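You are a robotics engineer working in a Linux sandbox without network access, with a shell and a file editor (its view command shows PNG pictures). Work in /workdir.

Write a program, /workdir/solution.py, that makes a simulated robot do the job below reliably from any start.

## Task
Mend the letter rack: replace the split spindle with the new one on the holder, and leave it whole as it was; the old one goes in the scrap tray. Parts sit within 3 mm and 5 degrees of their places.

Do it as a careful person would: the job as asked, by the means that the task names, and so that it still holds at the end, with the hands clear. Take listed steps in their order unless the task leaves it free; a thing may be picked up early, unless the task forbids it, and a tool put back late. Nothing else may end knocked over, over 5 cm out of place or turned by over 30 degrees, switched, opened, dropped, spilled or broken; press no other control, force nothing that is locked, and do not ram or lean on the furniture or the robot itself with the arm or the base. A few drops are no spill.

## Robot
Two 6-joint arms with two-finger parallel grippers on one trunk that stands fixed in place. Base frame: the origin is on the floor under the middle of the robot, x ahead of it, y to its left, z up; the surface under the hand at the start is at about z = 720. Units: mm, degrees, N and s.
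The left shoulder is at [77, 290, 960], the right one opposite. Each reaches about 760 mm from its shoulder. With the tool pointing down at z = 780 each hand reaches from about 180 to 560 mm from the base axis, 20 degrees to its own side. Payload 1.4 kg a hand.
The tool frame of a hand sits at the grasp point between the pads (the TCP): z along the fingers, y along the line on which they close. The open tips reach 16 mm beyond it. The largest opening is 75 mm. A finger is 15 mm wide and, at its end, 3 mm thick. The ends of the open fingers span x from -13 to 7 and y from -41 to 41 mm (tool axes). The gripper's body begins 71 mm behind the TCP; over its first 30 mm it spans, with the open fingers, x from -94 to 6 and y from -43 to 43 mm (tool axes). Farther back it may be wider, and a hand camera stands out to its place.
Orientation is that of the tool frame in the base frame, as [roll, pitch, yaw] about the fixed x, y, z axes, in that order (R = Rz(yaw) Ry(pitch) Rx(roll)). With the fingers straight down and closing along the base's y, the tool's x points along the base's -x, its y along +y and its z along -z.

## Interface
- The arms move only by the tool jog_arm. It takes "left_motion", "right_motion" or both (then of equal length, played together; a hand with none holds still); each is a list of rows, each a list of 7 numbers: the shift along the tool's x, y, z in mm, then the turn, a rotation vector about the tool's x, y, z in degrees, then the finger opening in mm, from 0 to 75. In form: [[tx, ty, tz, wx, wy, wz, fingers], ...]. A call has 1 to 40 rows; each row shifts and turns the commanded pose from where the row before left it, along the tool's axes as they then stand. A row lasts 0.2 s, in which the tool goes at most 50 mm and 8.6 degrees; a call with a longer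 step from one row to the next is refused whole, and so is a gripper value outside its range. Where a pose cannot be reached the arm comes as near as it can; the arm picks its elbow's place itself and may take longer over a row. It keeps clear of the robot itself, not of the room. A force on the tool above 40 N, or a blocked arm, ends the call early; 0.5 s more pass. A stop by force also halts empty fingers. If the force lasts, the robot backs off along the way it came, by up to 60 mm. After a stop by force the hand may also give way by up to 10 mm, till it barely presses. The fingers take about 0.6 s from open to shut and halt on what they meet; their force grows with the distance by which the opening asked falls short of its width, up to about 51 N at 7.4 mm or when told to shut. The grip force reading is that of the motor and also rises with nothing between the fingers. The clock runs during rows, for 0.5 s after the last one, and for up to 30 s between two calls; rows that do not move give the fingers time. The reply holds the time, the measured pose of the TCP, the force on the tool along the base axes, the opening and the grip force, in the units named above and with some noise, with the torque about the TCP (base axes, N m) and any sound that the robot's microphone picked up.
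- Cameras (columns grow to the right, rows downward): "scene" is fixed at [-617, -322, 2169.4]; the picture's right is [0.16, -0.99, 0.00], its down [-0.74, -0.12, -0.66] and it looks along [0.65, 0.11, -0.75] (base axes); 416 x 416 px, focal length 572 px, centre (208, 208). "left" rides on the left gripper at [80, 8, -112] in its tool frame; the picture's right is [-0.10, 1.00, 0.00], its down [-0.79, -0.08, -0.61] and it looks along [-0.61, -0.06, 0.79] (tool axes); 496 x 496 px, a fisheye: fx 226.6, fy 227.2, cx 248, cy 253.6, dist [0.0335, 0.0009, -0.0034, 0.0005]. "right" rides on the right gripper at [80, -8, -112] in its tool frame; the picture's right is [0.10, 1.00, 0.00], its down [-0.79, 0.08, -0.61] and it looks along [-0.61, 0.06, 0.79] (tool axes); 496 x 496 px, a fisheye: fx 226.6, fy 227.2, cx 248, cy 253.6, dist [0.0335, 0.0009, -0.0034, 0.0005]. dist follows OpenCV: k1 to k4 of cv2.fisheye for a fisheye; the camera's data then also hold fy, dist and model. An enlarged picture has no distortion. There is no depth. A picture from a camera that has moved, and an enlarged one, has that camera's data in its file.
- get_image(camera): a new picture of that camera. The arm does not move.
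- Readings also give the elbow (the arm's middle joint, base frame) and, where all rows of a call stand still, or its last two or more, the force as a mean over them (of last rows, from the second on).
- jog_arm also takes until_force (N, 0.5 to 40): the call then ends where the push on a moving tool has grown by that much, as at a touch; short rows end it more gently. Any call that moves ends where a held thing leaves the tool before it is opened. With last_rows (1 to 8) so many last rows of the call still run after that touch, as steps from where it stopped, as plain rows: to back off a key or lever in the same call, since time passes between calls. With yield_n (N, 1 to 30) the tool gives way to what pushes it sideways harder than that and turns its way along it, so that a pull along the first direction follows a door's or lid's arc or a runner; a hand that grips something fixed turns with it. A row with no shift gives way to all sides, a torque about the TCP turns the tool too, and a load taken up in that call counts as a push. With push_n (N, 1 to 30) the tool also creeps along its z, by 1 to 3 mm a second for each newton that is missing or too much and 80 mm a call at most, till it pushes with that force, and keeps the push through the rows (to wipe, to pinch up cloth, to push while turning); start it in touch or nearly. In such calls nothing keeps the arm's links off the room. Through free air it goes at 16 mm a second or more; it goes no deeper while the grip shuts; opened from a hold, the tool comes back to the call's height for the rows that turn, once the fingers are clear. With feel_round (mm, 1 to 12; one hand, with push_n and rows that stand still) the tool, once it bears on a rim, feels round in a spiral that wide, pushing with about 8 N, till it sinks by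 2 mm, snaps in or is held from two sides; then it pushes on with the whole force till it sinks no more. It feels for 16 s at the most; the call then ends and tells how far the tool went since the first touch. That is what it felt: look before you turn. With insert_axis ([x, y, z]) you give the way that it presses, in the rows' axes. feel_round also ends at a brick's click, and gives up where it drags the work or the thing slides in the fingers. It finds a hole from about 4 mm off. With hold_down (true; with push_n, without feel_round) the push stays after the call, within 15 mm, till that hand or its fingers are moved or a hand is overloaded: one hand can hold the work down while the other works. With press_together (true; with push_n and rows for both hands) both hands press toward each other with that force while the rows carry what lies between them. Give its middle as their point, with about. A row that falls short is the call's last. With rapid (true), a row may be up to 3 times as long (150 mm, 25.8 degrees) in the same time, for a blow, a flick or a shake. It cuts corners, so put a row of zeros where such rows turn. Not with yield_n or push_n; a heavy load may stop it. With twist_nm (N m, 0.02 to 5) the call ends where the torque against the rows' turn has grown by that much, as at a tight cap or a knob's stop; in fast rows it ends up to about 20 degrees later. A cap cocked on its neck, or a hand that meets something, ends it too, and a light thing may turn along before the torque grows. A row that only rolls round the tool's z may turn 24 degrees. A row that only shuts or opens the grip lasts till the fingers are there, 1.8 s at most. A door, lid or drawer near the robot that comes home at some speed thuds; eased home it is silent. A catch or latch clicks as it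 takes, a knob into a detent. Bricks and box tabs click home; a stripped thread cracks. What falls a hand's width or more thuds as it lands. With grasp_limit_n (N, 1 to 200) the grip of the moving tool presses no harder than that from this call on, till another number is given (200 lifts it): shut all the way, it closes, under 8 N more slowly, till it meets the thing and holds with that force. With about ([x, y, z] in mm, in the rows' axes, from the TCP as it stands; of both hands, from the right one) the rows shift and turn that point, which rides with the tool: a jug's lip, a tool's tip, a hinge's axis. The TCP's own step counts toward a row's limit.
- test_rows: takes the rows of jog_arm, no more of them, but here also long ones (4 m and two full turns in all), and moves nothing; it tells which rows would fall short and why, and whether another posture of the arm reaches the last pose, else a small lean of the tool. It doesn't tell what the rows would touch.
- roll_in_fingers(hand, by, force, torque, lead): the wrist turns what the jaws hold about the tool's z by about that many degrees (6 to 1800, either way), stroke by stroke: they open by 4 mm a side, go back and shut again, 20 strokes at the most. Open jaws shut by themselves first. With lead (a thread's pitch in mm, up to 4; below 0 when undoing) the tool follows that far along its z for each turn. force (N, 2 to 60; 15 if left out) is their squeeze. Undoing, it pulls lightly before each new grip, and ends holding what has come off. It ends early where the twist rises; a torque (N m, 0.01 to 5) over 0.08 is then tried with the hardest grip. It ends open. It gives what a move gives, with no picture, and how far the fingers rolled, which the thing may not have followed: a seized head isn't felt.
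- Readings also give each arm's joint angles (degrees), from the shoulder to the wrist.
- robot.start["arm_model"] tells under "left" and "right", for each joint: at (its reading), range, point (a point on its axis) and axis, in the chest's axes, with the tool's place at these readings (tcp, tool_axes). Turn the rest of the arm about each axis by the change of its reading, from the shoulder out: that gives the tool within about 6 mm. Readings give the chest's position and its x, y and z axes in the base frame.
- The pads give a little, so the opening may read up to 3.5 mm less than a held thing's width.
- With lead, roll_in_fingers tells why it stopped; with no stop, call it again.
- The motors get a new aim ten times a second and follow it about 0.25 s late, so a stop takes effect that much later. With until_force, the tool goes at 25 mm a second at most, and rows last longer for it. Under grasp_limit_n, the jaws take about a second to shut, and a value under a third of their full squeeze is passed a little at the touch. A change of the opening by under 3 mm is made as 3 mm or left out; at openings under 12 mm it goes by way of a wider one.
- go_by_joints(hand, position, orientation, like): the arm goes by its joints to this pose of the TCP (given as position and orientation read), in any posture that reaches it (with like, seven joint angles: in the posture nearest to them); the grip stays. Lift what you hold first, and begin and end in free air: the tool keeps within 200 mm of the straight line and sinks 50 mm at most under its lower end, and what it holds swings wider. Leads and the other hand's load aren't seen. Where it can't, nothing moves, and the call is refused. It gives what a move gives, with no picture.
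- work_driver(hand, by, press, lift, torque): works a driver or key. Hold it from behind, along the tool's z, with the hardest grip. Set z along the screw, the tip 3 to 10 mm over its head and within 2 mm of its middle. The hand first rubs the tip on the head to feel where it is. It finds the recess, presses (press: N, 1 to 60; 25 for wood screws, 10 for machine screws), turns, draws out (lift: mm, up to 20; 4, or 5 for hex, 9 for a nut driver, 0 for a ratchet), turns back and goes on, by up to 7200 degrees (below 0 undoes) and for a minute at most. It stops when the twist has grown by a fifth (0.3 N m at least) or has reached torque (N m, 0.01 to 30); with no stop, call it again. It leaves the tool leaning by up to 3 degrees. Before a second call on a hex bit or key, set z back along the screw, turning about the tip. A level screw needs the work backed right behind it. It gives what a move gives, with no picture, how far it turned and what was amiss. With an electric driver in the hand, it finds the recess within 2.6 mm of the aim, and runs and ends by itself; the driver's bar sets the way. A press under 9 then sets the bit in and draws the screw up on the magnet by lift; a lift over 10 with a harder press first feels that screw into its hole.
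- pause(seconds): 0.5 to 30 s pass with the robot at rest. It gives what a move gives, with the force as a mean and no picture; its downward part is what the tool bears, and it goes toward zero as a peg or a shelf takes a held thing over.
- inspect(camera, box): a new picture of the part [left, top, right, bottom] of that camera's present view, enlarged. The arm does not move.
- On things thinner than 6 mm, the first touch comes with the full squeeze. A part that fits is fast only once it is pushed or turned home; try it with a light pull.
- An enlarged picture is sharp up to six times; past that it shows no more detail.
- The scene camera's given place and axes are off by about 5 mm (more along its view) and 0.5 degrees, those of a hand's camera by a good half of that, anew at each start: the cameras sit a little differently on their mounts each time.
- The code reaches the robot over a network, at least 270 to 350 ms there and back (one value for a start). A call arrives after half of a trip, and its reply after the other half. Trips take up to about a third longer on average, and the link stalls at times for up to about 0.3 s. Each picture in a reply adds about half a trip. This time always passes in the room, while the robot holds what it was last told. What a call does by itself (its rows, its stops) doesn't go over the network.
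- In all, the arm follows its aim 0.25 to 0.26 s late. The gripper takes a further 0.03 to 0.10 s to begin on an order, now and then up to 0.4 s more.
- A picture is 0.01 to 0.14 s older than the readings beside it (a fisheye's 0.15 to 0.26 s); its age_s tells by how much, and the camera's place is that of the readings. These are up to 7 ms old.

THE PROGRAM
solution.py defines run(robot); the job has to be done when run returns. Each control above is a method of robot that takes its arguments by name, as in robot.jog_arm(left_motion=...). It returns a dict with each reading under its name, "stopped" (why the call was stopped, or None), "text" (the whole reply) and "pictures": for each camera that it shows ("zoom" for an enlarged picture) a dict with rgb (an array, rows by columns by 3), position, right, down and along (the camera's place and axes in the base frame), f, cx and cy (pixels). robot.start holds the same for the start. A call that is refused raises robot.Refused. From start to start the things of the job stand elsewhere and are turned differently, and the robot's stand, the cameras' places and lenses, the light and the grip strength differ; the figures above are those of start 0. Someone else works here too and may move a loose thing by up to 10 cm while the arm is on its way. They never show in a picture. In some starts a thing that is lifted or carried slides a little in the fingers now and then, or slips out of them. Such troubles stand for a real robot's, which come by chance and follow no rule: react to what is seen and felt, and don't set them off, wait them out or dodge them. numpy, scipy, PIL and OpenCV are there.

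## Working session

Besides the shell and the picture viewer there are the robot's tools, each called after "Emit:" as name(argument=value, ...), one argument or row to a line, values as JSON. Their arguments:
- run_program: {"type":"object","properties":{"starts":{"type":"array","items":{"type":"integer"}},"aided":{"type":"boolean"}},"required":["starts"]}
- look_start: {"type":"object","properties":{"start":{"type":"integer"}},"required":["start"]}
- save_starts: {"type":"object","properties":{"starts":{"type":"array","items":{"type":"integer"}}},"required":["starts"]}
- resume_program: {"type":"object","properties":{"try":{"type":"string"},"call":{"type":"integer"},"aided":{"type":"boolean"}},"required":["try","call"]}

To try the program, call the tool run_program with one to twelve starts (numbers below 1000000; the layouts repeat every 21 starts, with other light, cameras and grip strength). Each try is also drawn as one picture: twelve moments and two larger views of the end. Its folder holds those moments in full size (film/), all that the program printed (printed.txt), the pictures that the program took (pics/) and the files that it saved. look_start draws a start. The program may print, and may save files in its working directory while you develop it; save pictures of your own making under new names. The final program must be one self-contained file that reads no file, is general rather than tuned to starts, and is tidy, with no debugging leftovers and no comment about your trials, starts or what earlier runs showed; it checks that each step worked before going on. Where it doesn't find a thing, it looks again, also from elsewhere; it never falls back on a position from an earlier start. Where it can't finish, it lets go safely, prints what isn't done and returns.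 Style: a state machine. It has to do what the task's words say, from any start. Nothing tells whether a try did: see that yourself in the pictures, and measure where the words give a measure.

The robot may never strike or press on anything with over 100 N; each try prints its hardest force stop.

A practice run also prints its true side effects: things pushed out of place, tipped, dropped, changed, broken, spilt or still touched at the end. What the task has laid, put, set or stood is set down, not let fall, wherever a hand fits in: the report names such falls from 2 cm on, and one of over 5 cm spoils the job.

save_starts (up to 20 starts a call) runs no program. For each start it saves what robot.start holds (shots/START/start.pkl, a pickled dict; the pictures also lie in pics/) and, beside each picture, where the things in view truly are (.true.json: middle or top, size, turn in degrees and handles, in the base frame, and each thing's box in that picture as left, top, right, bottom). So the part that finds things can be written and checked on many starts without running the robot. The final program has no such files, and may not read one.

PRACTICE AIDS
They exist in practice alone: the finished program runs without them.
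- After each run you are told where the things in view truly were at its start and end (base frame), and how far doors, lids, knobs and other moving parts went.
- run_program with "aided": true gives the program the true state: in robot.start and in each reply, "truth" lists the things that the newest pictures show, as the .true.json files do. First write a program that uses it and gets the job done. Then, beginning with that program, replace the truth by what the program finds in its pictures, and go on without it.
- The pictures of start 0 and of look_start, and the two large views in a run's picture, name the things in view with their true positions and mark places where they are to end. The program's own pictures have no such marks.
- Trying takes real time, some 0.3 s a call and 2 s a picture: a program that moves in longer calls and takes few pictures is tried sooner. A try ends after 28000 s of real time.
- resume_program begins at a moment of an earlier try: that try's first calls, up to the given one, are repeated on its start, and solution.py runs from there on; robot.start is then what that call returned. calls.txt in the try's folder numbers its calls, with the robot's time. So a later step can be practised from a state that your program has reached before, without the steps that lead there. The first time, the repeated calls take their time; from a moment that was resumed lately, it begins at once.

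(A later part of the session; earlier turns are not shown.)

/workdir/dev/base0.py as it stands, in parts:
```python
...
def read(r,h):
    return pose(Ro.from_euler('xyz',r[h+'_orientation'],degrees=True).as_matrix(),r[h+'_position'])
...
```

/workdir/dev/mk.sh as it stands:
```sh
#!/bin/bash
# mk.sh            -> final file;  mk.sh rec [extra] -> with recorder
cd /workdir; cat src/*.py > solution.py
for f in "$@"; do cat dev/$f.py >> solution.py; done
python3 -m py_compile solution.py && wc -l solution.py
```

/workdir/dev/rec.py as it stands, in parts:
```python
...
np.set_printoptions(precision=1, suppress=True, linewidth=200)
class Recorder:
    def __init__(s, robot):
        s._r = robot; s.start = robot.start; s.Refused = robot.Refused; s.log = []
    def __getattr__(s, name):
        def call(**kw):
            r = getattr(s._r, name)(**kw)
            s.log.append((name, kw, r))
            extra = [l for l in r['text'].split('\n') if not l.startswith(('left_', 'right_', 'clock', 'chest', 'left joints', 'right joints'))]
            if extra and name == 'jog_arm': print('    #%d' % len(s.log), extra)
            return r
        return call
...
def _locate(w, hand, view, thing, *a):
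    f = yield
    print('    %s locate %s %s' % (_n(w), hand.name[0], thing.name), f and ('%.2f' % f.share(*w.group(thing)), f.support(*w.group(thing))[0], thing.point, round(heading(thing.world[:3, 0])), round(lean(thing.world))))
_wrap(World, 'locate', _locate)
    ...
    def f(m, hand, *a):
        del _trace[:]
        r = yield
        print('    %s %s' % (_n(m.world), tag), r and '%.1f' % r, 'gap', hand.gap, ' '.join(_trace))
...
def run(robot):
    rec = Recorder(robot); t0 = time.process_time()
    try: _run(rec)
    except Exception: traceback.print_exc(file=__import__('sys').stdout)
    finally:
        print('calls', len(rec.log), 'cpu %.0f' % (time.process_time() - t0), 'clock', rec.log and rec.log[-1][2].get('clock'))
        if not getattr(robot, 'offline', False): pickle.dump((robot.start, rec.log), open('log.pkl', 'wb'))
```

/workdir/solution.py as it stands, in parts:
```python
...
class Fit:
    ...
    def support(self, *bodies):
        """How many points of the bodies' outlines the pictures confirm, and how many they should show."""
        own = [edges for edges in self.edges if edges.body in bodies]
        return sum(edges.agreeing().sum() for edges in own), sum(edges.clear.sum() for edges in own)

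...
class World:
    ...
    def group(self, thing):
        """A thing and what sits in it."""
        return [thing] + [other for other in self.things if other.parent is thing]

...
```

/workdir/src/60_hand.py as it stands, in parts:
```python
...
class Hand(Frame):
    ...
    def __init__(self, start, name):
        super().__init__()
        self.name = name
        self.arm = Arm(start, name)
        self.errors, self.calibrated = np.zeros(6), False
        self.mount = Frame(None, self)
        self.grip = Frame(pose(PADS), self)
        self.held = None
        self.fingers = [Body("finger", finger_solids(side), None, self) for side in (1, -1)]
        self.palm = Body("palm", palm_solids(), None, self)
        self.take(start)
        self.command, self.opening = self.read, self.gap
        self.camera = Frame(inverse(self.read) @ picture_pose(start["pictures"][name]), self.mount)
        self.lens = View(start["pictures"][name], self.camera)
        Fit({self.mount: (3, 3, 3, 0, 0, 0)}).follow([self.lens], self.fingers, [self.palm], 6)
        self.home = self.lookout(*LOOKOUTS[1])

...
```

Emit:
run_program(
  starts=[0,1,2,3,4,5,6,7,8,9,10],
)

```text
start 0: the program ran to its end; ended at 28 s after 17 calls; force stops 0; side effects: none; picture: runs/014_start0/film.png
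truly, at the start (base frame, mm): letter rack middle [334.0, -5.0, 772.0], turned -102.0 degrees; spindle middle [314.0, 37.0, 768.0], turned -102.0 degrees; spindle middle [369.0, -326.0, 772.0], turned -113.0 degrees; spindle middle [299.0, -36.0, 768.0], turned -102.0 degrees; top rail middle [306.0, 1.0, 804.0], turned -102.0 degrees; ball finial middle [321.0, 73.0, 823.0], turned -102.0 degrees; ball finial middle [291.0, -72.0, 823.0], turned -102.0 degrees; split spindle middle [306.0, 1.0, 768.0], turned -102.0 degrees; tray top [629.0, 106.0, 724.0], turned -135.0 degrees; holder middle [369.0, -326.0, 731.0], turned -113.0 degrees; scrap tray middle [629.0, 106.0, 731.0], turned -135.0 degrees; letter rack leaflet middle [587.0, -391.0, 853.0], turned -127.0 degrees
truly, at the end (base frame, mm): letter rack middle [334.0, -5.0, 772.0], turned -102.0 degrees; spindle middle [314.0, 37.0, 768.0], turned -102.0 degrees; spindle middle [369.0, -326.0, 772.0], turned -113.0 degrees; spindle middle [299.0, -36.0, 768.0], turned -102.0 degrees; top rail middle [306.0, 1.0, 804.0], turned -102.0 degrees; ball finial middle [321.0, 73.0, 823.0], turned -102.0 degrees; ball finial middle [291.0, -72.0, 823.0], turned -102.0 degrees; split spindle middle [306.0, 1.0, 768.0], turned -102.0 degrees; tray top [629.0, 106.0, 724.0], turned -135.0 degrees; holder middle [369.0, -326.0, 731.0], turned -113.0 degrees; letter rack leaflet middle [587.0, -391.0, 853.0], turned -127.0 degrees
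    #1 travel l t30 az0 q6 33 room20 [ 320.  140. 1060.] off [-0.5  0.1 -1.1]
    #3 travel r t30 az0 q6 33 room20 [ 320. -140. 1060.] off [ 0.1 -0.2 -1.1]
    #7 locate l rack ('0.85', np.int64(294), array([316.7, -18.3, 728. ]), -100, 3)
    #8 locate r rack ('0.80', np.int64(278), array([307.3,  -0.1, 717.9]), -102, 0)
    #9 locate l holder ('0.93', np.int64(114), array([ 377.1, -326.4,  720. ]), -23, 0)
    #10 locate l tray ('0.70', np.int64(234), array([630.8, 111.6, 720. ]), 46, 0)
    #11 locate l leaflet ('0.79', np.int64(294), array([ 603.3, -390.7,  720. ]), -126, 0)
    #11 survey [('rack', 308.0, 3.0, -101), ('hold', 377.0, -326.0, -23), ('tray', 631.0, 112.0, 46), ('leaf', 603.0, -391.0, -126)] [array([ 0.2,  0.1,  0.1,  1. ,  1.1, -1.8]), array([ 0.2, -0.1, -0.1, -0.4, -0.2, -0.7])]
    #12 travel l t30 az0 q6 -5 room22 [ 300.  320. 1060.] off [-0.5  0.3  0.6]
    #13 travel r t30 az0 q6 -5 room22 [ 300. -320. 1060.] off [ 0.5 -0.6 -0.2]
    #16 locate l rack ('0.88', np.int64(411), array([308. ,   6.1, 716.4]), -101, 0)
    #17 locate r rack ('0.88', np.int64(354), array([307. ,   1. , 716.3]), -101, 0)
    #17 survey [('rack', 308.0, 3.0, -101), ('hold', 377.0, -326.0, -23), ('tray', 631.0, 112.0, 46), ('leaf', 603.0, -391.0, -126)] [array([ 0.3, -0. , -0. ,  1.1,  0.8, -1.7]), array([ 0.2, -0.2, -0.3, -0.3, -0.4, -0.5])]
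calls 17 cpu 10 clock None

start 1: the program ran to its end; ended at 1 s after 1 calls; force stops 0; side effects: none; picture: runs/014_start1/film.png
truly, at the start (base frame, mm): letter rack middle [546.0, -193.0, 772.0], turned -161.0 degrees; spindle middle [572.0, -155.0, 768.0], turned -161.0 degrees; spindle middle [529.0, -335.0, 772.0], turned -103.0 degrees; spindle middle [502.0, -179.0, 768.0], turned -161.0 degrees; top rail middle [537.0, -167.0, 804.0], turned -161.0 degrees; ball finial middle [607.0, -143.0, 823.0], turned -161.0 degrees; ball finial middle [467.0, -191.0, 823.0], turned -161.0 degrees; split spindle middle [537.0, -167.0, 768.0], turned -161.0 degrees; tray top [471.0, 80.0, 724.0], turned -161.0 degrees; scrap tray middle [471.0, 80.0, 731.0], turned -161.0 degrees; holder middle [529.0, -335.0, 731.0], turned -103.0 degrees
truly, at the end (base frame, mm): letter rack middle [546.0, -193.0, 772.0], turned -161.0 degrees; spindle middle [572.0, -155.0, 768.0], turned -161.0 degrees; spindle middle [529.0, -335.0, 772.0], turned -103.0 degrees; spindle middle [502.0, -179.0, 768.0], turned -161.0 degrees; top rail middle [537.0, -167.0, 804.0], turned -161.0 degrees; ball finial middle [607.0, -143.0, 823.0], turned -161.0 degrees; ball finial middle [467.0, -191.0, 823.0], turned -161.0 degrees; split spindle middle [537.0, -167.0, 768.0], turned -161.0 degrees; tray top [471.0, 80.0, 724.0], turned -161.0 degrees; scrap tray middle [471.0, 80.0, 731.0], turned -161.0 degrees; holder middle [529.0, -335.0, 731.0], turned -103.0 degrees
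Traceback (most recent call last):
  File "solution.py", line 1784, in run
    try: _run(rec)
         ~~~~^^^^^
  File "solution.py", line 1790, in _run
    j = Job(robot); j.survey(None)
                    ~~~~~~~~^^^^^^
  File "solution.py", line 1526, in survey
    self.motion.travel(hand, hand.lookout(*lookout))
    ~~~~~~~~~~~~~~~~~~^^^^^^^^^^^^^^^^^^^^^^^^^^^^^^
  File "solution.py", line 1732, in new
    r = old(self, *a, **k)
  File "solution.py", line 1402, in travel
    self._follow(hand, legs)
    ~~~~~~~~~~~~^^^^^^^^^^^^
  File "solution.py", line 1408, in _follow
    self.glide(hand, leg, pace=0.45 if hand.held else 0.6)
    ~~~~~~~~~~^^^^^^^^^^^^^^^^^^^^^^^^^^^^^^^^^^^^^^^^^^^^
  File "solution.py", line 1390, in glide
    self.play(hand, hand.commands(path[picked]))
    ~~~~~~~~~^^^^^^^^^^^^^^^^^^^^^^^^^^^^^^^^^^^
  File "solution.py", line 1368, in play
    reply = self.world.take(self.world.robot.jog_arm(**{hand.name + "_motion": hand.rows(part)}))
                            ~~~~~~~~~~~~~~~~~~~~~~~~^^^^^^^^^^^^^^^^^^^^^^^^^^^^^^^^^^^^^^^^^^^^
  File "solution.py", line 1722, in call
    r = getattr(s._r, name)(**kw)
Refused: 75.1 is not a number from 0 to 75
calls 0 cpu 0 clock []

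start 2: the program ran to its end; ended at 1 s after 1 calls; force stops 0; side effects: none; picture: runs/014_start2/film.png
truly, at the start (base frame, mm): letter rack middle [398.0, -11.0, 772.0], turned -47.0 degrees; spindle middle [353.0, -3.0, 768.0], turned -47.0 degrees; spindle middle [603.0, -70.0, 772.0], turned -6.0 degrees; spindle middle [403.0, -57.0, 768.0], turned -47.0 degrees; top rail middle [378.0, -30.0, 804.0], turned -47.0 degrees; ball finial middle [327.0, 24.0, 823.0], turned -47.0 degrees; ball finial middle [428.0, -84.0, 823.0], turned -47.0 degrees; split spindle middle [378.0, -30.0, 768.0], turned -47.0 degrees; tray top [520.0, 165.0, 724.0], turned -16.0 degrees; holder middle [603.0, -70.0, 731.0], turned -6.0 degrees; scrap tray middle [520.0, 165.0, 731.0], turned -16.0 degrees
truly, at the end (base frame, mm): letter rack middle [398.0, -11.0, 772.0], turned -47.0 degrees; spindle middle [353.0, -3.0, 768.0], turned -47.0 degrees; spindle middle [603.0, -70.0, 772.0], turned -6.0 degrees; spindle middle [403.0, -57.0, 768.0], turned -47.0 degrees; top rail middle [378.0, -30.0, 804.0], turned -47.0 degrees; ball finial middle [327.0, 24.0, 823.0], turned -47.0 degrees; ball finial middle [428.0, -84.0, 823.0], turned -47.0 degrees; split spindle middle [378.0, -30.0, 768.0], turned -47.0 degrees; tray top [520.0, 165.0, 724.0], turned -16.0 degrees; holder middle [603.0, -70.0, 731.0], turned -6.0 degrees; scrap tray middle [520.0, 165.0, 731.0], turned -16.0 degrees
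Traceback (most recent call last):
  File "solution.py", line 1784, in run
    try: _run(rec)
         ~~~~^^^^^
  File "solution.py", line 1790, in _run
    j = Job(robot); j.survey(None)
                    ~~~~~~~~^^^^^^
  File "solution.py", line 1526, in survey
    self.motion.travel(hand, hand.lookout(*lookout))
    ~~~~~~~~~~~~~~~~~~^^^^^^^^^^^^^^^^^^^^^^^^^^^^^^
  File "solution.py", line 1732, in new
    r = old(self, *a, **k)
  File "solution.py", line 1402, in travel
    self._follow(hand, legs)
    ~~~~~~~~~~~~^^^^^^^^^^^^
  File "solution.py", line 1408, in _follow
    self.glide(hand, leg, pace=0.45 if hand.held else 0.6)
    ~~~~~~~~~~^^^^^^^^^^^^^^^^^^^^^^^^^^^^^^^^^^^^^^^^^^^^
  File "solution.py", line 1390, in glide
    self.play(hand, hand.commands(path[picked]))
    ~~~~~~~~~^^^^^^^^^^^^^^^^^^^^^^^^^^^^^^^^^^^
  File "solution.py", line 1368, in play
    reply = self.world.take(self.world.robot.jog_arm(**{hand.name + "_motion": hand.rows(part)}))
                            ~~~~~~~~~~~~~~~~~~~~~~~~^^^^^^^^^^^^^^^^^^^^^^^^^^^^^^^^^^^^^^^^^^^^
  File "solution.py", line 1722, in call
    r = getattr(s._r, name)(**kw)
Refused: 75.1 is not a number from 0 to 75
calls 0 cpu 0 clock []

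start 3: the program ran to its end; ended at 29 s after 17 calls; force stops 0; side effects: none; picture: runs/014_start3/film.png
truly, at the start (base frame, mm): letter rack middle [483.0, -5.0, 772.0], turned -78.0 degrees; spindle middle [448.0, 25.0, 768.0], turned -78.0 degrees; spindle middle [596.0, -152.0, 772.0], turned -25.0 degrees; spindle middle [464.0, -47.0, 768.0], turned -78.0 degrees; top rail middle [456.0, -11.0, 804.0], turned -78.0 degrees; ball finial middle [440.0, 61.0, 823.0], turned -78.0 degrees; ball finial middle [471.0, -84.0, 823.0], turned -78.0 degrees; split spindle middle [456.0, -11.0, 768.0], turned -78.0 degrees; tray top [389.0, 205.0, 724.0], turned -45.0 degrees; scrap tray middle [389.0, 205.0, 731.0], turned -45.0 degrees; holder middle [596.0, -152.0, 731.0], turned -25.0 degrees
truly, at the end (base frame, mm): letter rack middle [483.0, -5.0, 772.0], turned -78.0 degrees; spindle middle [448.0, 25.0, 768.0], turned -78.0 degrees; spindle middle [596.0, -152.0, 772.0], turned -25.0 degrees; spindle middle [464.0, -47.0, 768.0], turned -78.0 degrees; top rail middle [456.0, -11.0, 804.0], turned -78.0 degrees; ball finial middle [440.0, 61.0, 823.0], turned -78.0 degrees; ball finial middle [471.0, -84.0, 823.0], turned -78.0 degrees; split spindle middle [456.0, -11.0, 768.0], turned -78.0 degrees; tray top [389.0, 205.0, 724.0], turned -45.0 degrees; scrap tray middle [389.0, 205.0, 731.0], turned -45.0 degrees
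    #1 travel l t30 az0 q6 33 room20 [ 320.  140. 1060.] off [ 1.1  0.6 -1.9]
    #3 travel r t30 az0 q6 33 room20 [ 320. -140. 1060.] off [0.5 0.1 0.5]
    #7 locate l rack ('0.81', np.int64(483), array([449.9, -23. , 722.5]), -80, 1)
    #8 locate r rack ('0.87', np.int64(580), array([473.5,  13.1, 740.8]), -78, 4)
    #9 locate l holder ('0.86', np.int64(126), array([ 587.6, -155.1,  720. ]), 63, 0)
    #10 locate l tray ('0.80', np.int64(273), array([390.1, 207.6, 720. ]), 134, 0)
    #11 locate l leaflet ('0.80', np.int64(249), array([745.4, 281.9, 720. ]), -35, 0)
    #11 survey [('rack', 452.0, -11.0, -79), ('hold', 588.0, -155.0, 63), ('tray', 390.0, 208.0, 134), ('leaf', 745.0, 282.0, -35)] [array([ 0.2, -0.1,  0. ,  0.5,  1.2, -0.2]), array([-0.7,  0.6,  0.4,  2.8,  0.1,  0.8])]
    #12 travel l t30 az0 q6 -5 room22 [ 300.  320. 1060.] off [-0.8 -1.4  0.5]
    #13 travel r t30 az0 q6 -5 room22 [ 300. -320. 1060.] off [-0.5  0.5 -0.4]
    #16 locate l rack ('0.63', np.int64(366), array([448.6,  -7.3, 713.5]), -79, 1)
    #17 locate r rack ('0.87', np.int64(535), array([454.5, -16.4, 720.2]), -79, 0)
    #17 survey [('rack', 452.0, -13.0, -79), ('hold', 588.0, -155.0, 63), ('tray', 390.0, 208.0, 134), ('leaf', 745.0, 282.0, -35)] [array([ 0. , -0.1, -0.1,  0.5,  0.6,  0.5]), array([-0.3,  0.6,  0.6,  2.7, -0. ,  0.8])]
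calls 17 cpu 10 clock None

start 4: the program ran to its end; ended at 28 s after 17 calls; force stops 0; side effects: none; picture: runs/014_start4/film.png
truly, at the start (base frame, mm): letter rack middle [447.0, -96.0, 772.0], turned -48.0 degrees; spindle middle [402.0, -87.0, 768.0], turned -48.0 degrees; spindle middle [660.0, 28.0, 772.0], turned -18.0 degrees; spindle middle [451.0, -142.0, 768.0], turned -48.0 degrees; top rail middle [426.0, -114.0, 804.0], turned -48.0 degrees; ball finial middle [377.0, -60.0, 823.0], turned -48.0 degrees; ball finial middle [476.0, -169.0, 823.0], turned -48.0 degrees; split spindle middle [426.0, -114.0, 768.0], turned -48.0 degrees; tray top [348.0, 181.0, 724.0], turned -161.0 degrees; scrap tray middle [348.0, 181.0, 731.0], turned -161.0 degrees
truly, at the end (base frame, mm): letter rack middle [447.0, -96.0, 772.0], turned -48.0 degrees; spindle middle [402.0, -87.0, 768.0], turned -48.0 degrees; spindle middle [660.0, 28.0, 772.0], turned -18.0 degrees; spindle middle [451.0, -142.0, 768.0], turned -48.0 degrees; top rail middle [426.0, -114.0, 804.0], turned -48.0 degrees; ball finial middle [377.0, -60.0, 823.0], turned -48.0 degrees; ball finial middle [476.0, -169.0, 823.0], turned -48.0 degrees; split spindle middle [426.0, -114.0, 768.0], turned -48.0 degrees; tray top [348.0, 181.0, 724.0], turned -161.0 degrees; scrap tray middle [348.0, 181.0, 731.0], turned -161.0 degrees
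    #1 travel l t30 az0 q6 33 room20 [ 320.  140. 1060.] off [-0.7 -1.9 -2. ]
    #3 travel r t30 az0 q6 33 room20 [ 320. -140. 1060.] off [ 0.2  0.2 -2.1]
    #7 locate l rack ('0.65', np.int64(265), array([ 448.3, -133.1,  740.2]), -48, 4)
    #8 locate r rack ('0.87', np.int64(472), array([ 425.1, -109. ,  718.8]), -49, 2)
    #9 locate l holder ('0.88', np.int64(199), array([666.3,  27.3, 720. ]), 73, 0)
    #10 locate l tray ('0.57', np.int64(180), array([347.4, 180. , 720. ]), 19, 0)
    #11 locate l leaflet ('0.72', np.int64(222), array([731.4, 255.7, 720. ]), -38, 0)
    #11 survey [('rack', 428.0, -116.0, -48), ('hold', 666.0, 27.0, 73), ('tray', 347.0, 180.0, 19), ('leaf', 731.0, 256.0, -38)] [array([-0.5,  0.5,  0.4,  2.1, -0.2, -0.3]), array([ 0.5, -0.1,  0.1, -0. ,  0.9, -1.5])]
    #12 travel l t30 az0 q6 -5 room22 [ 300.  320. 1060.] off [-0.3  0.7  0.9]
    #13 travel r t30 az0 q6 -5 room22 [ 300. -320. 1060.] off [-0.7 -0.3  0.2]
    #16 locate l rack None
    #17 locate r rack ('0.88', np.int64(501), array([ 426.4, -120.6,  714.5]), -48, 1)
    #17 survey [('rack', 428.0, -115.0, -48), ('hold', 666.0, 27.0, 73), ('tray', 347.0, 180.0, 19), ('leaf', 731.0, 256.0, -38)] [array([-0.5,  0.5,  0.4,  2.1, -0.2, -0.3]), array([ 0.4, -0.3, -0.2,  0.1,  0.3, -1.2])]
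calls 17 cpu 10 clock None

start 5: the program ran to its end; ended at 29 s after 17 calls; force stops 0; side effects: none; picture: runs/014_start5/film.png
truly, at the start (base frame, mm): letter rack middle [427.0, -49.0, 772.0], turned 149.0 degrees; spindle middle [473.0, -44.0, 768.0], turned 149.0 degrees; spindle middle [434.0, -308.0, 772.0], turned -144.0 degrees; spindle middle [410.0, -6.0, 768.0], turned 149.0 degrees; top rail middle [442.0, -25.0, 804.0], turned 149.0 degrees; ball finial middle [505.0, -64.0, 823.0], turned 149.0 degrees; ball finial middle [379.0, 14.0, 823.0], turned 149.0 degrees; split spindle middle [442.0, -25.0, 768.0], turned 149.0 degrees; tray top [629.0, 106.0, 724.0], turned -135.0 degrees; holder middle [434.0, -308.0, 731.0], turned -144.0 degrees; scrap tray middle [629.0, 106.0, 731.0], turned -135.0 degrees; letter rack leaflet middle [709.0, -170.0, 853.0], turned -133.0 degrees
truly, at the end (base frame, mm): letter rack middle [427.0, -49.0, 772.0], turned 149.0 degrees; spindle middle [473.0, -44.0, 768.0], turned 149.0 degrees; spindle middle [434.0, -308.0, 772.0], turned -144.0 degrees; spindle middle [410.0, -6.0, 768.0], turned 149.0 degrees; top rail middle [442.0, -25.0, 804.0], turned 149.0 degrees; ball finial middle [505.0, -64.0, 823.0], turned 149.0 degrees; ball finial middle [379.0, 14.0, 823.0], turned 149.0 degrees; split spindle middle [442.0, -25.0, 768.0], turned 149.0 degrees; tray top [629.0, 106.0, 724.0], turned -135.0 degrees; holder middle [434.0, -308.0, 731.0], turned -144.0 degrees
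    #1 travel l t30 az0 q6 33 room20 [ 320.  140. 1060.] off [ 0.4  0.2 -0.9]
    #3 travel r t30 az0 q6 33 room20 [ 320. -140. 1060.] off [ 0.4 -1.4 -1.2]
    #7 locate l rack ('0.82', np.int64(262), array([461. , -45.6, 740.2]), 150, 4)
    #8 locate r rack ('0.88', np.int64(543), array([448.2, -13.1, 726.3]), 149, 1)
    #9 locate l holder ('0.85', np.int64(82), array([ 435.7, -306.9,  720. ]), 37, 0)
    #10 locate l tray ('0.76', np.int64(252), array([624.6, 114. , 720. ]), 46, 0)
    #11 locate l leaflet ('0.88', np.int64(304), array([ 712.6, -168.3,  720. ]), -132, 0)
    #11 survey [('rack', 438.0, -21.0, 150), ('hold', 436.0, -307.0, 37), ('tray', 625.0, 114.0, 46), ('leaf', 713.0, -168.0, -132)] [array([-0.5,  0.4,  0.4,  2.6,  0.2, -0.8]), array([-0.1,  0. ,  0.2,  1. , -0.1, -0.7])]
    #12 travel l t30 az0 q6 -5 room22 [ 300.  320. 1060.] off [-0.4 -0.3 -1. ]
    #13 travel r t30 az0 q6 -5 room22 [ 300. -320. 1060.] off [-0.4  1.3  0.7]
    #16 locate l rack ('0.78', np.int64(243), array([439.5, -17.8, 718.9]), 150, 0)
    #17 locate r rack ('0.95', np.int64(558), array([436.4, -26.7, 717.2]), 149, 1)
    #17 survey [('rack', 437.0, -22.0, 150), ('hold', 436.0, -307.0, 37), ('tray', 625.0, 114.0, 46), ('leaf', 713.0, -168.0, -132)] [array([-0.3,  0.3,  0.4,  2.7, -0.1, -0.8]), array([-0.1,  0.2,  0.2,  0.9, -0.5, -0.3])]
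calls 17 cpu 10 clock None

start 6: the program ran to its end; ended at 31 s after 17 calls; force stops 0; side effects: none; picture: runs/014_start6/film.png
truly, at the start (base frame, mm): letter rack middle [545.0, 55.0, 772.0], turned -86.0 degrees; spindle middle [515.0, 91.0, 768.0], turned -86.0 degrees; spindle middle [538.0, -253.0, 772.0], turned -67.0 degrees; spindle middle [520.0, 17.0, 768.0], turned -86.0 degrees; top rail middle [517.0, 54.0, 804.0], turned -86.0 degrees; ball finial middle [513.0, 128.0, 823.0], turned -86.0 degrees; ball finial middle [522.0, -20.0, 823.0], turned -86.0 degrees; split spindle middle [517.0, 54.0, 768.0], turned -86.0 degrees; tray top [570.0, 270.0, 724.0], turned -90.0 degrees; scrap tray middle [570.0, 270.0, 731.0], turned -90.0 degrees; holder middle [538.0, -253.0, 731.0], turned -67.0 degrees
truly, at the end (base frame, mm): letter rack middle [545.0, 55.0, 772.0], turned -86.0 degrees; spindle middle [515.0, 91.0, 768.0], turned -86.0 degrees; spindle middle [538.0, -253.0, 772.0], turned -67.0 degrees; spindle middle [520.0, 17.0, 768.0], turned -86.0 degrees; top rail middle [517.0, 54.0, 804.0], turned -86.0 degrees; ball finial middle [513.0, 128.0, 823.0], turned -86.0 degrees; ball finial middle [522.0, -20.0, 823.0], turned -86.0 degrees; split spindle middle [517.0, 54.0, 768.0], turned -86.0 degrees; tray top [570.0, 270.0, 724.0], turned -90.0 degrees; holder middle [538.0, -253.0, 731.0], turned -67.0 degrees; scrap tray middle [570.0, 270.0, 731.0], turned -90.0 degrees
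    #1 travel l t30 az0 q6 33 room20 [ 320.  140. 1060.] off [-1.   0.3 -0.7]
    #3 travel r t30 az0 q6 33 room20 [ 320. -140. 1060.] off [-1.9  2.6  0.1]
    #7 locate l rack ('0.93', np.int64(619), array([526.9,  52.3, 722.3]), -84, 2)
    #8 locate r rack ('0.92', np.int64(628), array([522.5,  40.9, 713.9]), -88, 1)
    #9 locate l holder ('0.81', np.int64(146), array([ 544.5, -249.8,  720. ]), 113, 0)
    #10 locate l tray ('0.80', np.int64(301), array([569.4, 274.1, 720. ]), 91, 0)
    #11 locate l leaflet ('0.87', np.int64(275), array([879.4, -83.5, 720. ]), -95, 0)
    #11 survey [('rack', 519.0, 57.0, -86), ('hold', 545.0, -250.0, 113), ('tray', 569.0, 274.0, 91), ('leaf', 879.0, -83.0, -95)] [array([ 0.2, -0.1, -0.2,  0.9,  0.2, -2. ]), array([ 0.5, -0.2, -0.1, -0.8, -0.8, -1.2])]
    #12 travel l t30 az0 q6 -5 room22 [ 300.  320. 1060.] off [ 0.8 -0.8  1.9]
    #13 travel r t30 az0 q6 -5 room22 [ 300. -320. 1060.] off [ 2.8 -0.8  1.2]
    #16 locate l rack ('0.86', np.int64(587), array([520.6,  57.9, 717.4]), -86, 0)
    #17 locate r rack ('0.89', np.int64(570), array([514.1,  57.4, 712.5]), -86, 1)
    #17 survey [('rack', 521.0, 57.0, -86), ('hold', 545.0, -250.0, 113), ('tray', 569.0, 274.0, 91), ('leaf', 879.0, -83.0, -95)] [array([ 0.2, -0.4, -0.3,  0.9,  0.1, -2.2]), array([ 0.2, -0.5, -0.4, -1. , -1.1, -1.1])]
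calls 17 cpu 13 clock None

start 7: the program ran to its end; ended at 29 s after 17 calls; force stops 0; side effects: none; picture: runs/014_start7/film.png
truly, at the start (base frame, mm): letter rack middle [526.0, 20.0, 772.0], turned -91.0 degrees; spindle middle [499.0, 57.0, 768.0], turned -91.0 degrees; spindle middle [534.0, -156.0, 772.0], turned -81.0 degrees; spindle middle [498.0, -17.0, 768.0], turned -91.0 degrees; top rail middle [498.0, 20.0, 804.0], turned -91.0 degrees; ball finial middle [499.0, 94.0, 823.0], turned -91.0 degrees; ball finial middle [497.0, -54.0, 823.0], turned -91.0 degrees; split spindle middle [498.0, 20.0, 768.0], turned -91.0 degrees; tray top [520.0, 320.0, 724.0], turned -90.0 degrees; holder middle [534.0, -156.0, 731.0], turned -81.0 degrees; scrap tray middle [520.0, 320.0, 731.0], turned -90.0 degrees
truly, at the end (base frame, mm): letter rack middle [526.0, 20.0, 772.0], turned -91.0 degrees; spindle middle [499.0, 57.0, 768.0], turned -91.0 degrees; spindle middle [534.0, -156.0, 772.0], turned -81.0 degrees; spindle middle [498.0, -17.0, 768.0], turned -91.0 degrees; top rail middle [498.0, 20.0, 804.0], turned -91.0 degrees; ball finial middle [499.0, 94.0, 823.0], turned -91.0 degrees; ball finial middle [497.0, -54.0, 823.0], turned -91.0 degrees; split spindle middle [498.0, 20.0, 768.0], turned -91.0 degrees; tray top [520.0, 320.0, 724.0], turned -90.0 degrees; scrap tray middle [520.0, 320.0, 731.0], turned -90.0 degrees; holder middle [534.0, -156.0, 731.0], turned -81.0 degrees
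    #1 travel l t30 az0 q6 33 room20 [ 320.  140. 1060.] off [-1.7  0.1 -2.8]
    #3 travel r t30 az0 q6 33 room20 [ 320. -140. 1060.] off [ 0.1  1.3 -1.6]
    #7 locate l rack ('0.95', np.int64(529), array([478.8,  31.4, 701.8]), -94, 4)
    #8 locate r rack ('0.95', np.int64(630), array([499.3,  13.3, 713.5]), -89, 2)
    #9 locate l holder ('0.67', np.int64(135), array([ 540.6, -159.7,  720. ]), 8, 0)
    #10 locate l tray ('0.77', np.int64(252), array([535.5, 315.8, 720. ]), 89, 0)
    #11 locate l leaflet ('0.65', np.int64(243), array([812. , -38.2, 720. ]), -88, 0)
    #11 survey [('rack', 508.0, 16.0, -92), ('hold', 541.0, -160.0, 8), ('tray', 536.0, 316.0, 89), ('leaf', 812.0, -38.0, -88)] [array([-0.1, -0.3, -0.2, -2.4,  0.5,  2.3]), array([-0.6, -0.1, -0.2, -0.1, -0.4,  2.4])]
    #12 travel l t30 az0 q6 -5 room22 [ 300.  320. 1060.] off [ 1.9 -0.2  1.9]
    #13 travel r t30 az0 q6 -5 room22 [ 300. -320. 1060.] off [ 1.2 -0.6  0.2]
    #16 locate l rack ('0.87', np.int64(568), array([507.6,  19.2, 718.6]), -92, 1)
    #17 locate r rack ('0.90', np.int64(597), array([507.6,  14.4, 715.1]), -92, 1)
    #17 survey [('rack', 508.0, 17.0, -92), ('hold', 541.0, -160.0, 8), ('tray', 536.0, 316.0, 89), ('leaf', 812.0, -38.0, -88)] [array([-0.1, -0.2, -0.2, -2.4,  0.2,  2.5]), array([-0.7, -0.3, -0.4,  0.1, -0.7,  2.4])]
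calls 17 cpu 10 clock None

start 8: the program ran to its end; ended at 0 s after 1 calls; force stops 0; side effects: none; picture: runs/014_start8/film.png
truly, at the start (base frame, mm): letter rack middle [408.0, 6.0, 772.0], turned -119.0 degrees; spindle middle [401.0, 52.0, 768.0], turned -119.0 degrees; spindle middle [573.0, -139.0, 772.0], turned -61.0 degrees; spindle middle [365.0, -13.0, 768.0], turned -119.0 degrees; top rail middle [383.0, 19.0, 804.0], turned -119.0 degrees; ball finial middle [419.0, 84.0, 823.0], turned -119.0 degrees; ball finial middle [347.0, -45.0, 823.0], turned -119.0 degrees; split spindle middle [383.0, 19.0, 768.0], turned -119.0 degrees; tray top [318.0, 205.0, 724.0], turned -45.0 degrees; scrap tray middle [318.0, 205.0, 731.0], turned -45.0 degrees; holder middle [573.0, -139.0, 731.0], turned -61.0 degrees; letter rack leaflet middle [657.0, 304.0, 853.0], turned -48.0 degrees
truly, at the end (base frame, mm): letter rack middle [408.0, 6.0, 772.0], turned -119.0 degrees; spindle middle [401.0, 52.0, 768.0], turned -119.0 degrees; spindle middle [573.0, -139.0, 772.0], turned -61.0 degrees; spindle middle [365.0, -13.0, 768.0], turned -119.0 degrees; top rail middle [383.0, 19.0, 804.0], turned -119.0 degrees; ball finial middle [419.0, 84.0, 823.0], turned -119.0 degrees; ball finial middle [347.0, -45.0, 823.0], turned -119.0 degrees; split spindle middle [383.0, 19.0, 768.0], turned -119.0 degrees; tray top [318.0, 205.0, 724.0], turned -45.0 degrees; scrap tray middle [318.0, 205.0, 731.0], turned -45.0 degrees; holder middle [573.0, -139.0, 731.0], turned -61.0 degrees; letter rack leaflet middle [657.0, 304.0, 853.0], turned -48.0 degrees
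Traceback (most recent call last):
  File "solution.py", line 1784, in run
    try: _run(rec)
         ~~~~^^^^^
  File "solution.py", line 1790, in _run
    j = Job(robot); j.survey(None)
                    ~~~~~~~~^^^^^^
  File "solution.py", line 1526, in survey
    self.motion.travel(hand, hand.lookout(*lookout))
    ~~~~~~~~~~~~~~~~~~^^^^^^^^^^^^^^^^^^^^^^^^^^^^^^
  File "solution.py", line 1732, in new
    r = old(self, *a, **k)
  File "solution.py", line 1402, in travel
    self._follow(hand, legs)
    ~~~~~~~~~~~~^^^^^^^^^^^^
  File "solution.py", line 1408, in _follow
    self.glide(hand, leg, pace=0.45 if hand.held else 0.6)
    ~~~~~~~~~~^^^^^^^^^^^^^^^^^^^^^^^^^^^^^^^^^^^^^^^^^^^^
  File "solution.py", line 1390, in glide
    self.play(hand, hand.commands(path[picked]))
    ~~~~~~~~~^^^^^^^^^^^^^^^^^^^^^^^^^^^^^^^^^^^
  File "solution.py", line 1368, in play
    reply = self.world.take(self.world.robot.jog_arm(**{hand.name + "_motion": hand.rows(part)}))
                            ~~~~~~~~~~~~~~~~~~~~~~~~^^^^^^^^^^^^^^^^^^^^^^^^^^^^^^^^^^^^^^^^^^^^
  File "solution.py", line 1722, in call
    r = getattr(s._r, name)(**kw)
Refused: 75.1 is not a number from 0 to 75
calls 0 cpu 0 clock []

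start 9: the program ran to its end; ended at 28 s after 17 calls; force stops 0; side effects: none; picture: runs/014_start9/film.png
truly, at the start (base frame, mm): letter rack middle [432.0, 0.0, 772.0], turned -67.0 degrees; spindle middle [391.0, 23.0, 768.0], turned -67.0 degrees; spindle middle [627.0, -73.0, 772.0], turned -43.0 degrees; spindle middle [420.0, -45.0, 768.0], turned -67.0 degrees; top rail middle [406.0, -11.0, 804.0], turned -67.0 degrees; ball finial middle [377.0, 57.0, 823.0], turned -67.0 degrees; ball finial middle [435.0, -79.0, 823.0], turned -67.0 degrees; split spindle middle [406.0, -11.0, 768.0], turned -67.0 degrees; tray top [344.0, 218.0, 724.0], turned -134.0 degrees; scrap tray middle [344.0, 218.0, 731.0], turned -134.0 degrees; holder middle [627.0, -73.0, 731.0], turned -43.0 degrees; letter rack leaflet middle [685.0, 239.0, 853.0], turned -29.0 degrees
truly, at the end (base frame, mm): letter rack middle [432.0, 0.0, 772.0], turned -67.0 degrees; spindle middle [391.0, 23.0, 768.0], turned -67.0 degrees; spindle middle [627.0, -73.0, 772.0], turned -43.0 degrees; spindle middle [420.0, -45.0, 768.0], turned -67.0 degrees; top rail middle [406.0, -11.0, 804.0], turned -67.0 degrees; ball finial middle [377.0, 57.0, 823.0], turned -67.0 degrees; ball finial middle [435.0, -79.0, 823.0], turned -67.0 degrees; split spindle middle [406.0, -11.0, 768.0], turned -67.0 degrees; tray top [344.0, 218.0, 724.0], turned -134.0 degrees; scrap tray middle [344.0, 218.0, 731.0], turned -134.0 degrees
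    #1 travel l t30 az0 q6 33 room20 [ 320.  140. 1060.] off [-0.2 -0.3 -2.3]
    #3 travel r t30 az0 q6 33 room20 [ 320. -140. 1060.] off [ 0.5  0.5 -0.5]
    #7 locate l rack ('0.64', np.int64(319), array([396.4,   5.7, 704.9]), -67, 3)
    #8 locate r rack ('0.92', np.int64(497), array([409.8,  -9.8, 721.9]), -65, 1)
    #9 locate l holder ('0.79', np.int64(173), array([630.6, -70.3, 720. ]), 137, 0)
    #10 locate l tray ('0.75', np.int64(182), array([349.9, 221.2, 720. ]), 46, 0)
    #11 locate l leaflet ('0.81', np.int64(234), array([696.8, 239.8, 720. ]), -29, 0)
    #11 survey [('rack', 412.0, -9.0, -67), ('hold', 631.0, -70.0, 137), ('tray', 350.0, 221.0, 46), ('leaf', 697.0, 240.0, -29)] [array([ 0.3, -0.7, -0.5, -1.3,  0. , -0. ]), array([-0.7,  0.3,  0.2, -0. , -0.4,  1.6])]
    #12 travel l t30 az0 q6 -5 room22 [ 300.  320. 1060.] off [ 2.4 -0.4  0.8]
    #13 travel r t30 az0 q6 -5 room22 [ 300. -320. 1060.] off [ 0.3  0.7 -0. ]
    #16 locate l rack None
    #17 locate r rack ('0.95', np.int64(549), array([412.3, -19.3, 715.1]), -67, 1)
    #17 survey [('rack', 412.0, -10.0, -67), ('hold', 631.0, -70.0, 137), ('tray', 350.0, 221.0, 46), ('leaf', 697.0, 240.0, -29)] [array([ 0.3, -0.7, -0.5, -1.3,  0. , -0. ]), array([-0.5,  0.4,  0.1,  0. , -1.2,  2.1])]
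calls 17 cpu 11 clock None

start 10: the program ran to its end; ended at 31 s after 17 calls; force stops 0; side effects: none; picture: runs/014_start10/film.png
truly, at the start (base frame, mm): letter rack middle [445.0, 12.0, 772.0], turned -83.0 degrees; spindle middle [413.0, 46.0, 768.0], turned -83.0 degrees; spindle middle [596.0, -67.0, 772.0], turned -69.0 degrees; spindle middle [422.0, -28.0, 768.0], turned -83.0 degrees; top rail middle [417.0, 9.0, 804.0], turned -83.0 degrees; ball finial middle [408.0, 82.0, 823.0], turned -83.0 degrees; ball finial middle [427.0, -65.0, 823.0], turned -83.0 degrees; split spindle middle [417.0, 9.0, 768.0], turned -83.0 degrees; tray top [334.0, 221.0, 724.0], turned 9.0 degrees; scrap tray middle [334.0, 221.0, 731.0], turned 9.0 degrees; letter rack leaflet middle [665.0, 224.0, 853.0], turned -52.0 degrees; holder middle [596.0, -67.0, 731.0], turned -69.0 degrees
truly, at the end (base frame, mm): letter rack middle [445.0, 12.0, 772.0], turned -83.0 degrees; spindle middle [413.0, 46.0, 768.0], turned -83.0 degrees; spindle middle [596.0, -67.0, 772.0], turned -69.0 degrees; spindle middle [422.0, -28.0, 768.0], turned -83.0 degrees; top rail middle [417.0, 9.0, 804.0], turned -83.0 degrees; ball finial middle [408.0, 82.0, 823.0], turned -83.0 degrees; ball finial middle [427.0, -65.0, 823.0], turned -83.0 degrees; split spindle middle [417.0, 9.0, 768.0], turned -83.0 degrees; tray top [334.0, 221.0, 724.0], turned 9.0 degrees; scrap tray middle [334.0, 221.0, 731.0], turned 9.0 degrees
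    #1 travel l t30 az0 q6 33 room20 [ 320.  140. 1060.] off [ 0.   0.1 -1.9]
    #3 travel r t30 az0 q6 33 room20 [ 320. -140. 1060.] off [-2.3 -0.6 -1.7]
    #7 locate l rack ('0.87', np.int64(448), array([408. ,   3.1, 716.4]), -83, 2)
    #8 locate r rack ('0.87', np.int64(448), array([401.9,  -6.8, 703.2]), -82, 4)
    #9 locate l holder ('0.93', np.int64(154), array([608. , -62.2, 720. ]), 112, 0)
    #10 locate l tray ('0.55', np.int64(124), array([342.6, 224. , 720. ]), 10, 0)
    #11 locate l leaflet ('0.88', np.int64(357), array([675.6, 232.8, 720. ]), -52, 0)
    #11 survey [('rack', 427.0, 12.0, -82), ('hold', 608.0, -62.0, 112), ('tray', 343.0, 224.0, 10), ('leaf', 676.0, 233.0, -52)] [array([-0.1,  0.1, -0.2, -0.8,  1.9,  0.4]), array([ 0.7, -0.4, -0.4, -2.5,  0.7,  0.3])]
    #12 travel l t30 az0 q6 -5 room22 [ 300.  320. 1060.] off [ 0.3 -1.   1.5]
    #13 travel r t30 az0 q6 -5 room22 [ 300. -320. 1060.] off [2.6 0.7 0.7]
    #16 locate l rack ('0.81', np.int64(448), array([428.3,  17.4, 716.9]), -82, 0)
    #17 locate r rack ('0.86', np.int64(488), array([425.1,  13.6, 718.7]), -82, 0)
    #17 survey [('rack', 428.0, 12.0, -82), ('hold', 608.0, -62.0, 112), ('tray', 343.0, 224.0, 10), ('leaf', 676.0, 233.0, -52)] [array([ 0.1,  0. , -0.2, -0.7,  1.5,  0.6]), array([ 0.7, -0.6, -0.4, -2.6,  0.7,  0.3])]
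calls 17 cpu 11 clock None
```

```bash
cd /workdir; python3 - <<'E'
p='src/60_hand.py';s=open(p).read()
s=s.replace("self.command, self.opening = self.read, self.gap","self.command, self.opening = self.read, 75")
open(p,'w').write(s)
p='dev/rec.py';s=open(p).read()
s=s.replace('''class Recorder:''','''import builtins, sys
_diag = open('diag.txt', 'w') if 'OFFLINE' not in globals() else sys.stdout
def print(*a):
    builtins.print(*a, file=_diag, flush=True)
class Recorder:''')
s=s.replace("traceback.print_exc(file=__import__('sys').stdout)","print(traceback.format_exc()); builtins.print('CRASH')")
s=s.replace("f.support(*w.group(thing))[0]","int(f.support(*w.group(thing))[0])")
s=s.replace("'clock', rec.log and rec.log[-1][2].get('clock'))","'clock', max([r.get('clock', 0) for _, _, r in rec.log] + [0]))")
open(p,'w').write(s)
E
cat > dev/d.sh <<'E'
#!/bin/bash
# d.sh START [RUN] : diagnostics of the newest try at a start
cd /workdir; d=$(ls -d runs/${2:-*}_start$1 | tail -1); echo $d; sed 's/  */ /g; s/\[ /[/g; s/ \]/]/g; s/array(\([^)]*\))/\1/g; s/-0\. /0 /g' $d/diag.txt
E
bash dev/mk.sh rec
```

```text
1792 solution.py
```

Emit:
run_program(
  starts=[13,7],
  aided=true,
)

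```text
start 13: the program ran to its end; ended at 805 s after 542 calls; force stops 0; side effects: none; picture: runs/015_start13/film.png
truly, at the start (base frame, mm): letter rack middle [455.0, 9.0, 772.0], turned -85.0 degrees; spindle middle [424.0, 43.0, 768.0], turned -85.0 degrees; spindle middle [622.0, -148.0, 772.0], turned -22.0 degrees; spindle middle [430.0, -30.0, 768.0], turned -85.0 degrees; top rail middle [427.0, 6.0, 804.0], turned -85.0 degrees; ball finial middle [421.0, 80.0, 823.0], turned -85.0 degrees; ball finial middle [434.0, -67.0, 823.0], turned -85.0 degrees; split spindle middle [427.0, 6.0, 768.0], turned -85.0 degrees; tray top [318.0, 205.0, 724.0], turned -45.0 degrees; scrap tray middle [318.0, 205.0, 731.0], turned -45.0 degrees; letter rack leaflet middle [581.0, 289.0, 853.0], turned -29.0 degrees; holder middle [622.0, -148.0, 731.0], turned -22.0 degrees
truly, at the end (base frame, mm): letter rack middle [454.0, 10.0, 772.0], turned -85.0 degrees; spindle middle [424.0, 44.0, 768.0], turned -85.0 degrees; spindle middle [622.0, -148.0, 772.0], turned -22.0 degrees; spindle middle [429.0, -29.0, 768.0], turned -86.0 degrees; top rail middle [348.0, -26.0, 726.0], turned -90.0 degrees; ball finial middle [273.0, 48.0, 733.0], turned -87.0 degrees; ball finial middle [427.0, -176.0, 733.0], turned -104.0 degrees; split spindle middle [338.0, 195.0, 731.0], turned -41.0 degrees; tray top [325.0, 209.0, 724.0], turned -45.0 degrees; scrap tray middle [325.0, 209.0, 731.0], turned -45.0 degrees; letter rack leaflet middle [581.0, 289.0, 853.0], turned -29.0 degrees

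start 7: the program ran to its end; ended at 843 s after 553 calls; force stops 0; side effects: none; picture: runs/015_start7/film.png
truly, at the start (base frame, mm): letter rack middle [526.0, 20.0, 772.0], turned -91.0 degrees; spindle middle [499.0, 57.0, 768.0], turned -91.0 degrees; spindle middle [534.0, -156.0, 772.0], turned -81.0 degrees; spindle middle [498.0, -17.0, 768.0], turned -91.0 degrees; top rail middle [498.0, 20.0, 804.0], turned -91.0 degrees; ball finial middle [499.0, 94.0, 823.0], turned -91.0 degrees; ball finial middle [497.0, -54.0, 823.0], turned -91.0 degrees; split spindle middle [498.0, 20.0, 768.0], turned -91.0 degrees; tray top [520.0, 320.0, 724.0], turned -90.0 degrees; holder middle [534.0, -156.0, 731.0], turned -81.0 degrees; scrap tray middle [520.0, 320.0, 731.0], turned -90.0 degrees
truly, at the end (base frame, mm): letter rack middle [459.0, 105.0, 772.0], turned -106.0 degrees; spindle middle [442.0, 148.0, 768.0], turned -108.0 degrees; spindle middle [534.0, -156.0, 772.0], turned -81.0 degrees; spindle middle [422.0, 77.0, 768.0], turned -101.0 degrees; top rail middle [339.0, 200.0, 726.0], turned 92.0 degrees; ball finial middle [341.0, 124.0, 745.0], turned 69.0 degrees; ball finial middle [367.0, -49.0, 733.0], turned -134.0 degrees; split spindle middle [529.0, 301.0, 731.0], turned 20.0 degrees; tray top [521.0, 319.0, 724.0], turned -90.0 degrees; scrap tray middle [521.0, 319.0, 731.0], turned -90.0 degrees; holder middle [534.0, -156.0, 731.0], turned -81.0 degrees
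```

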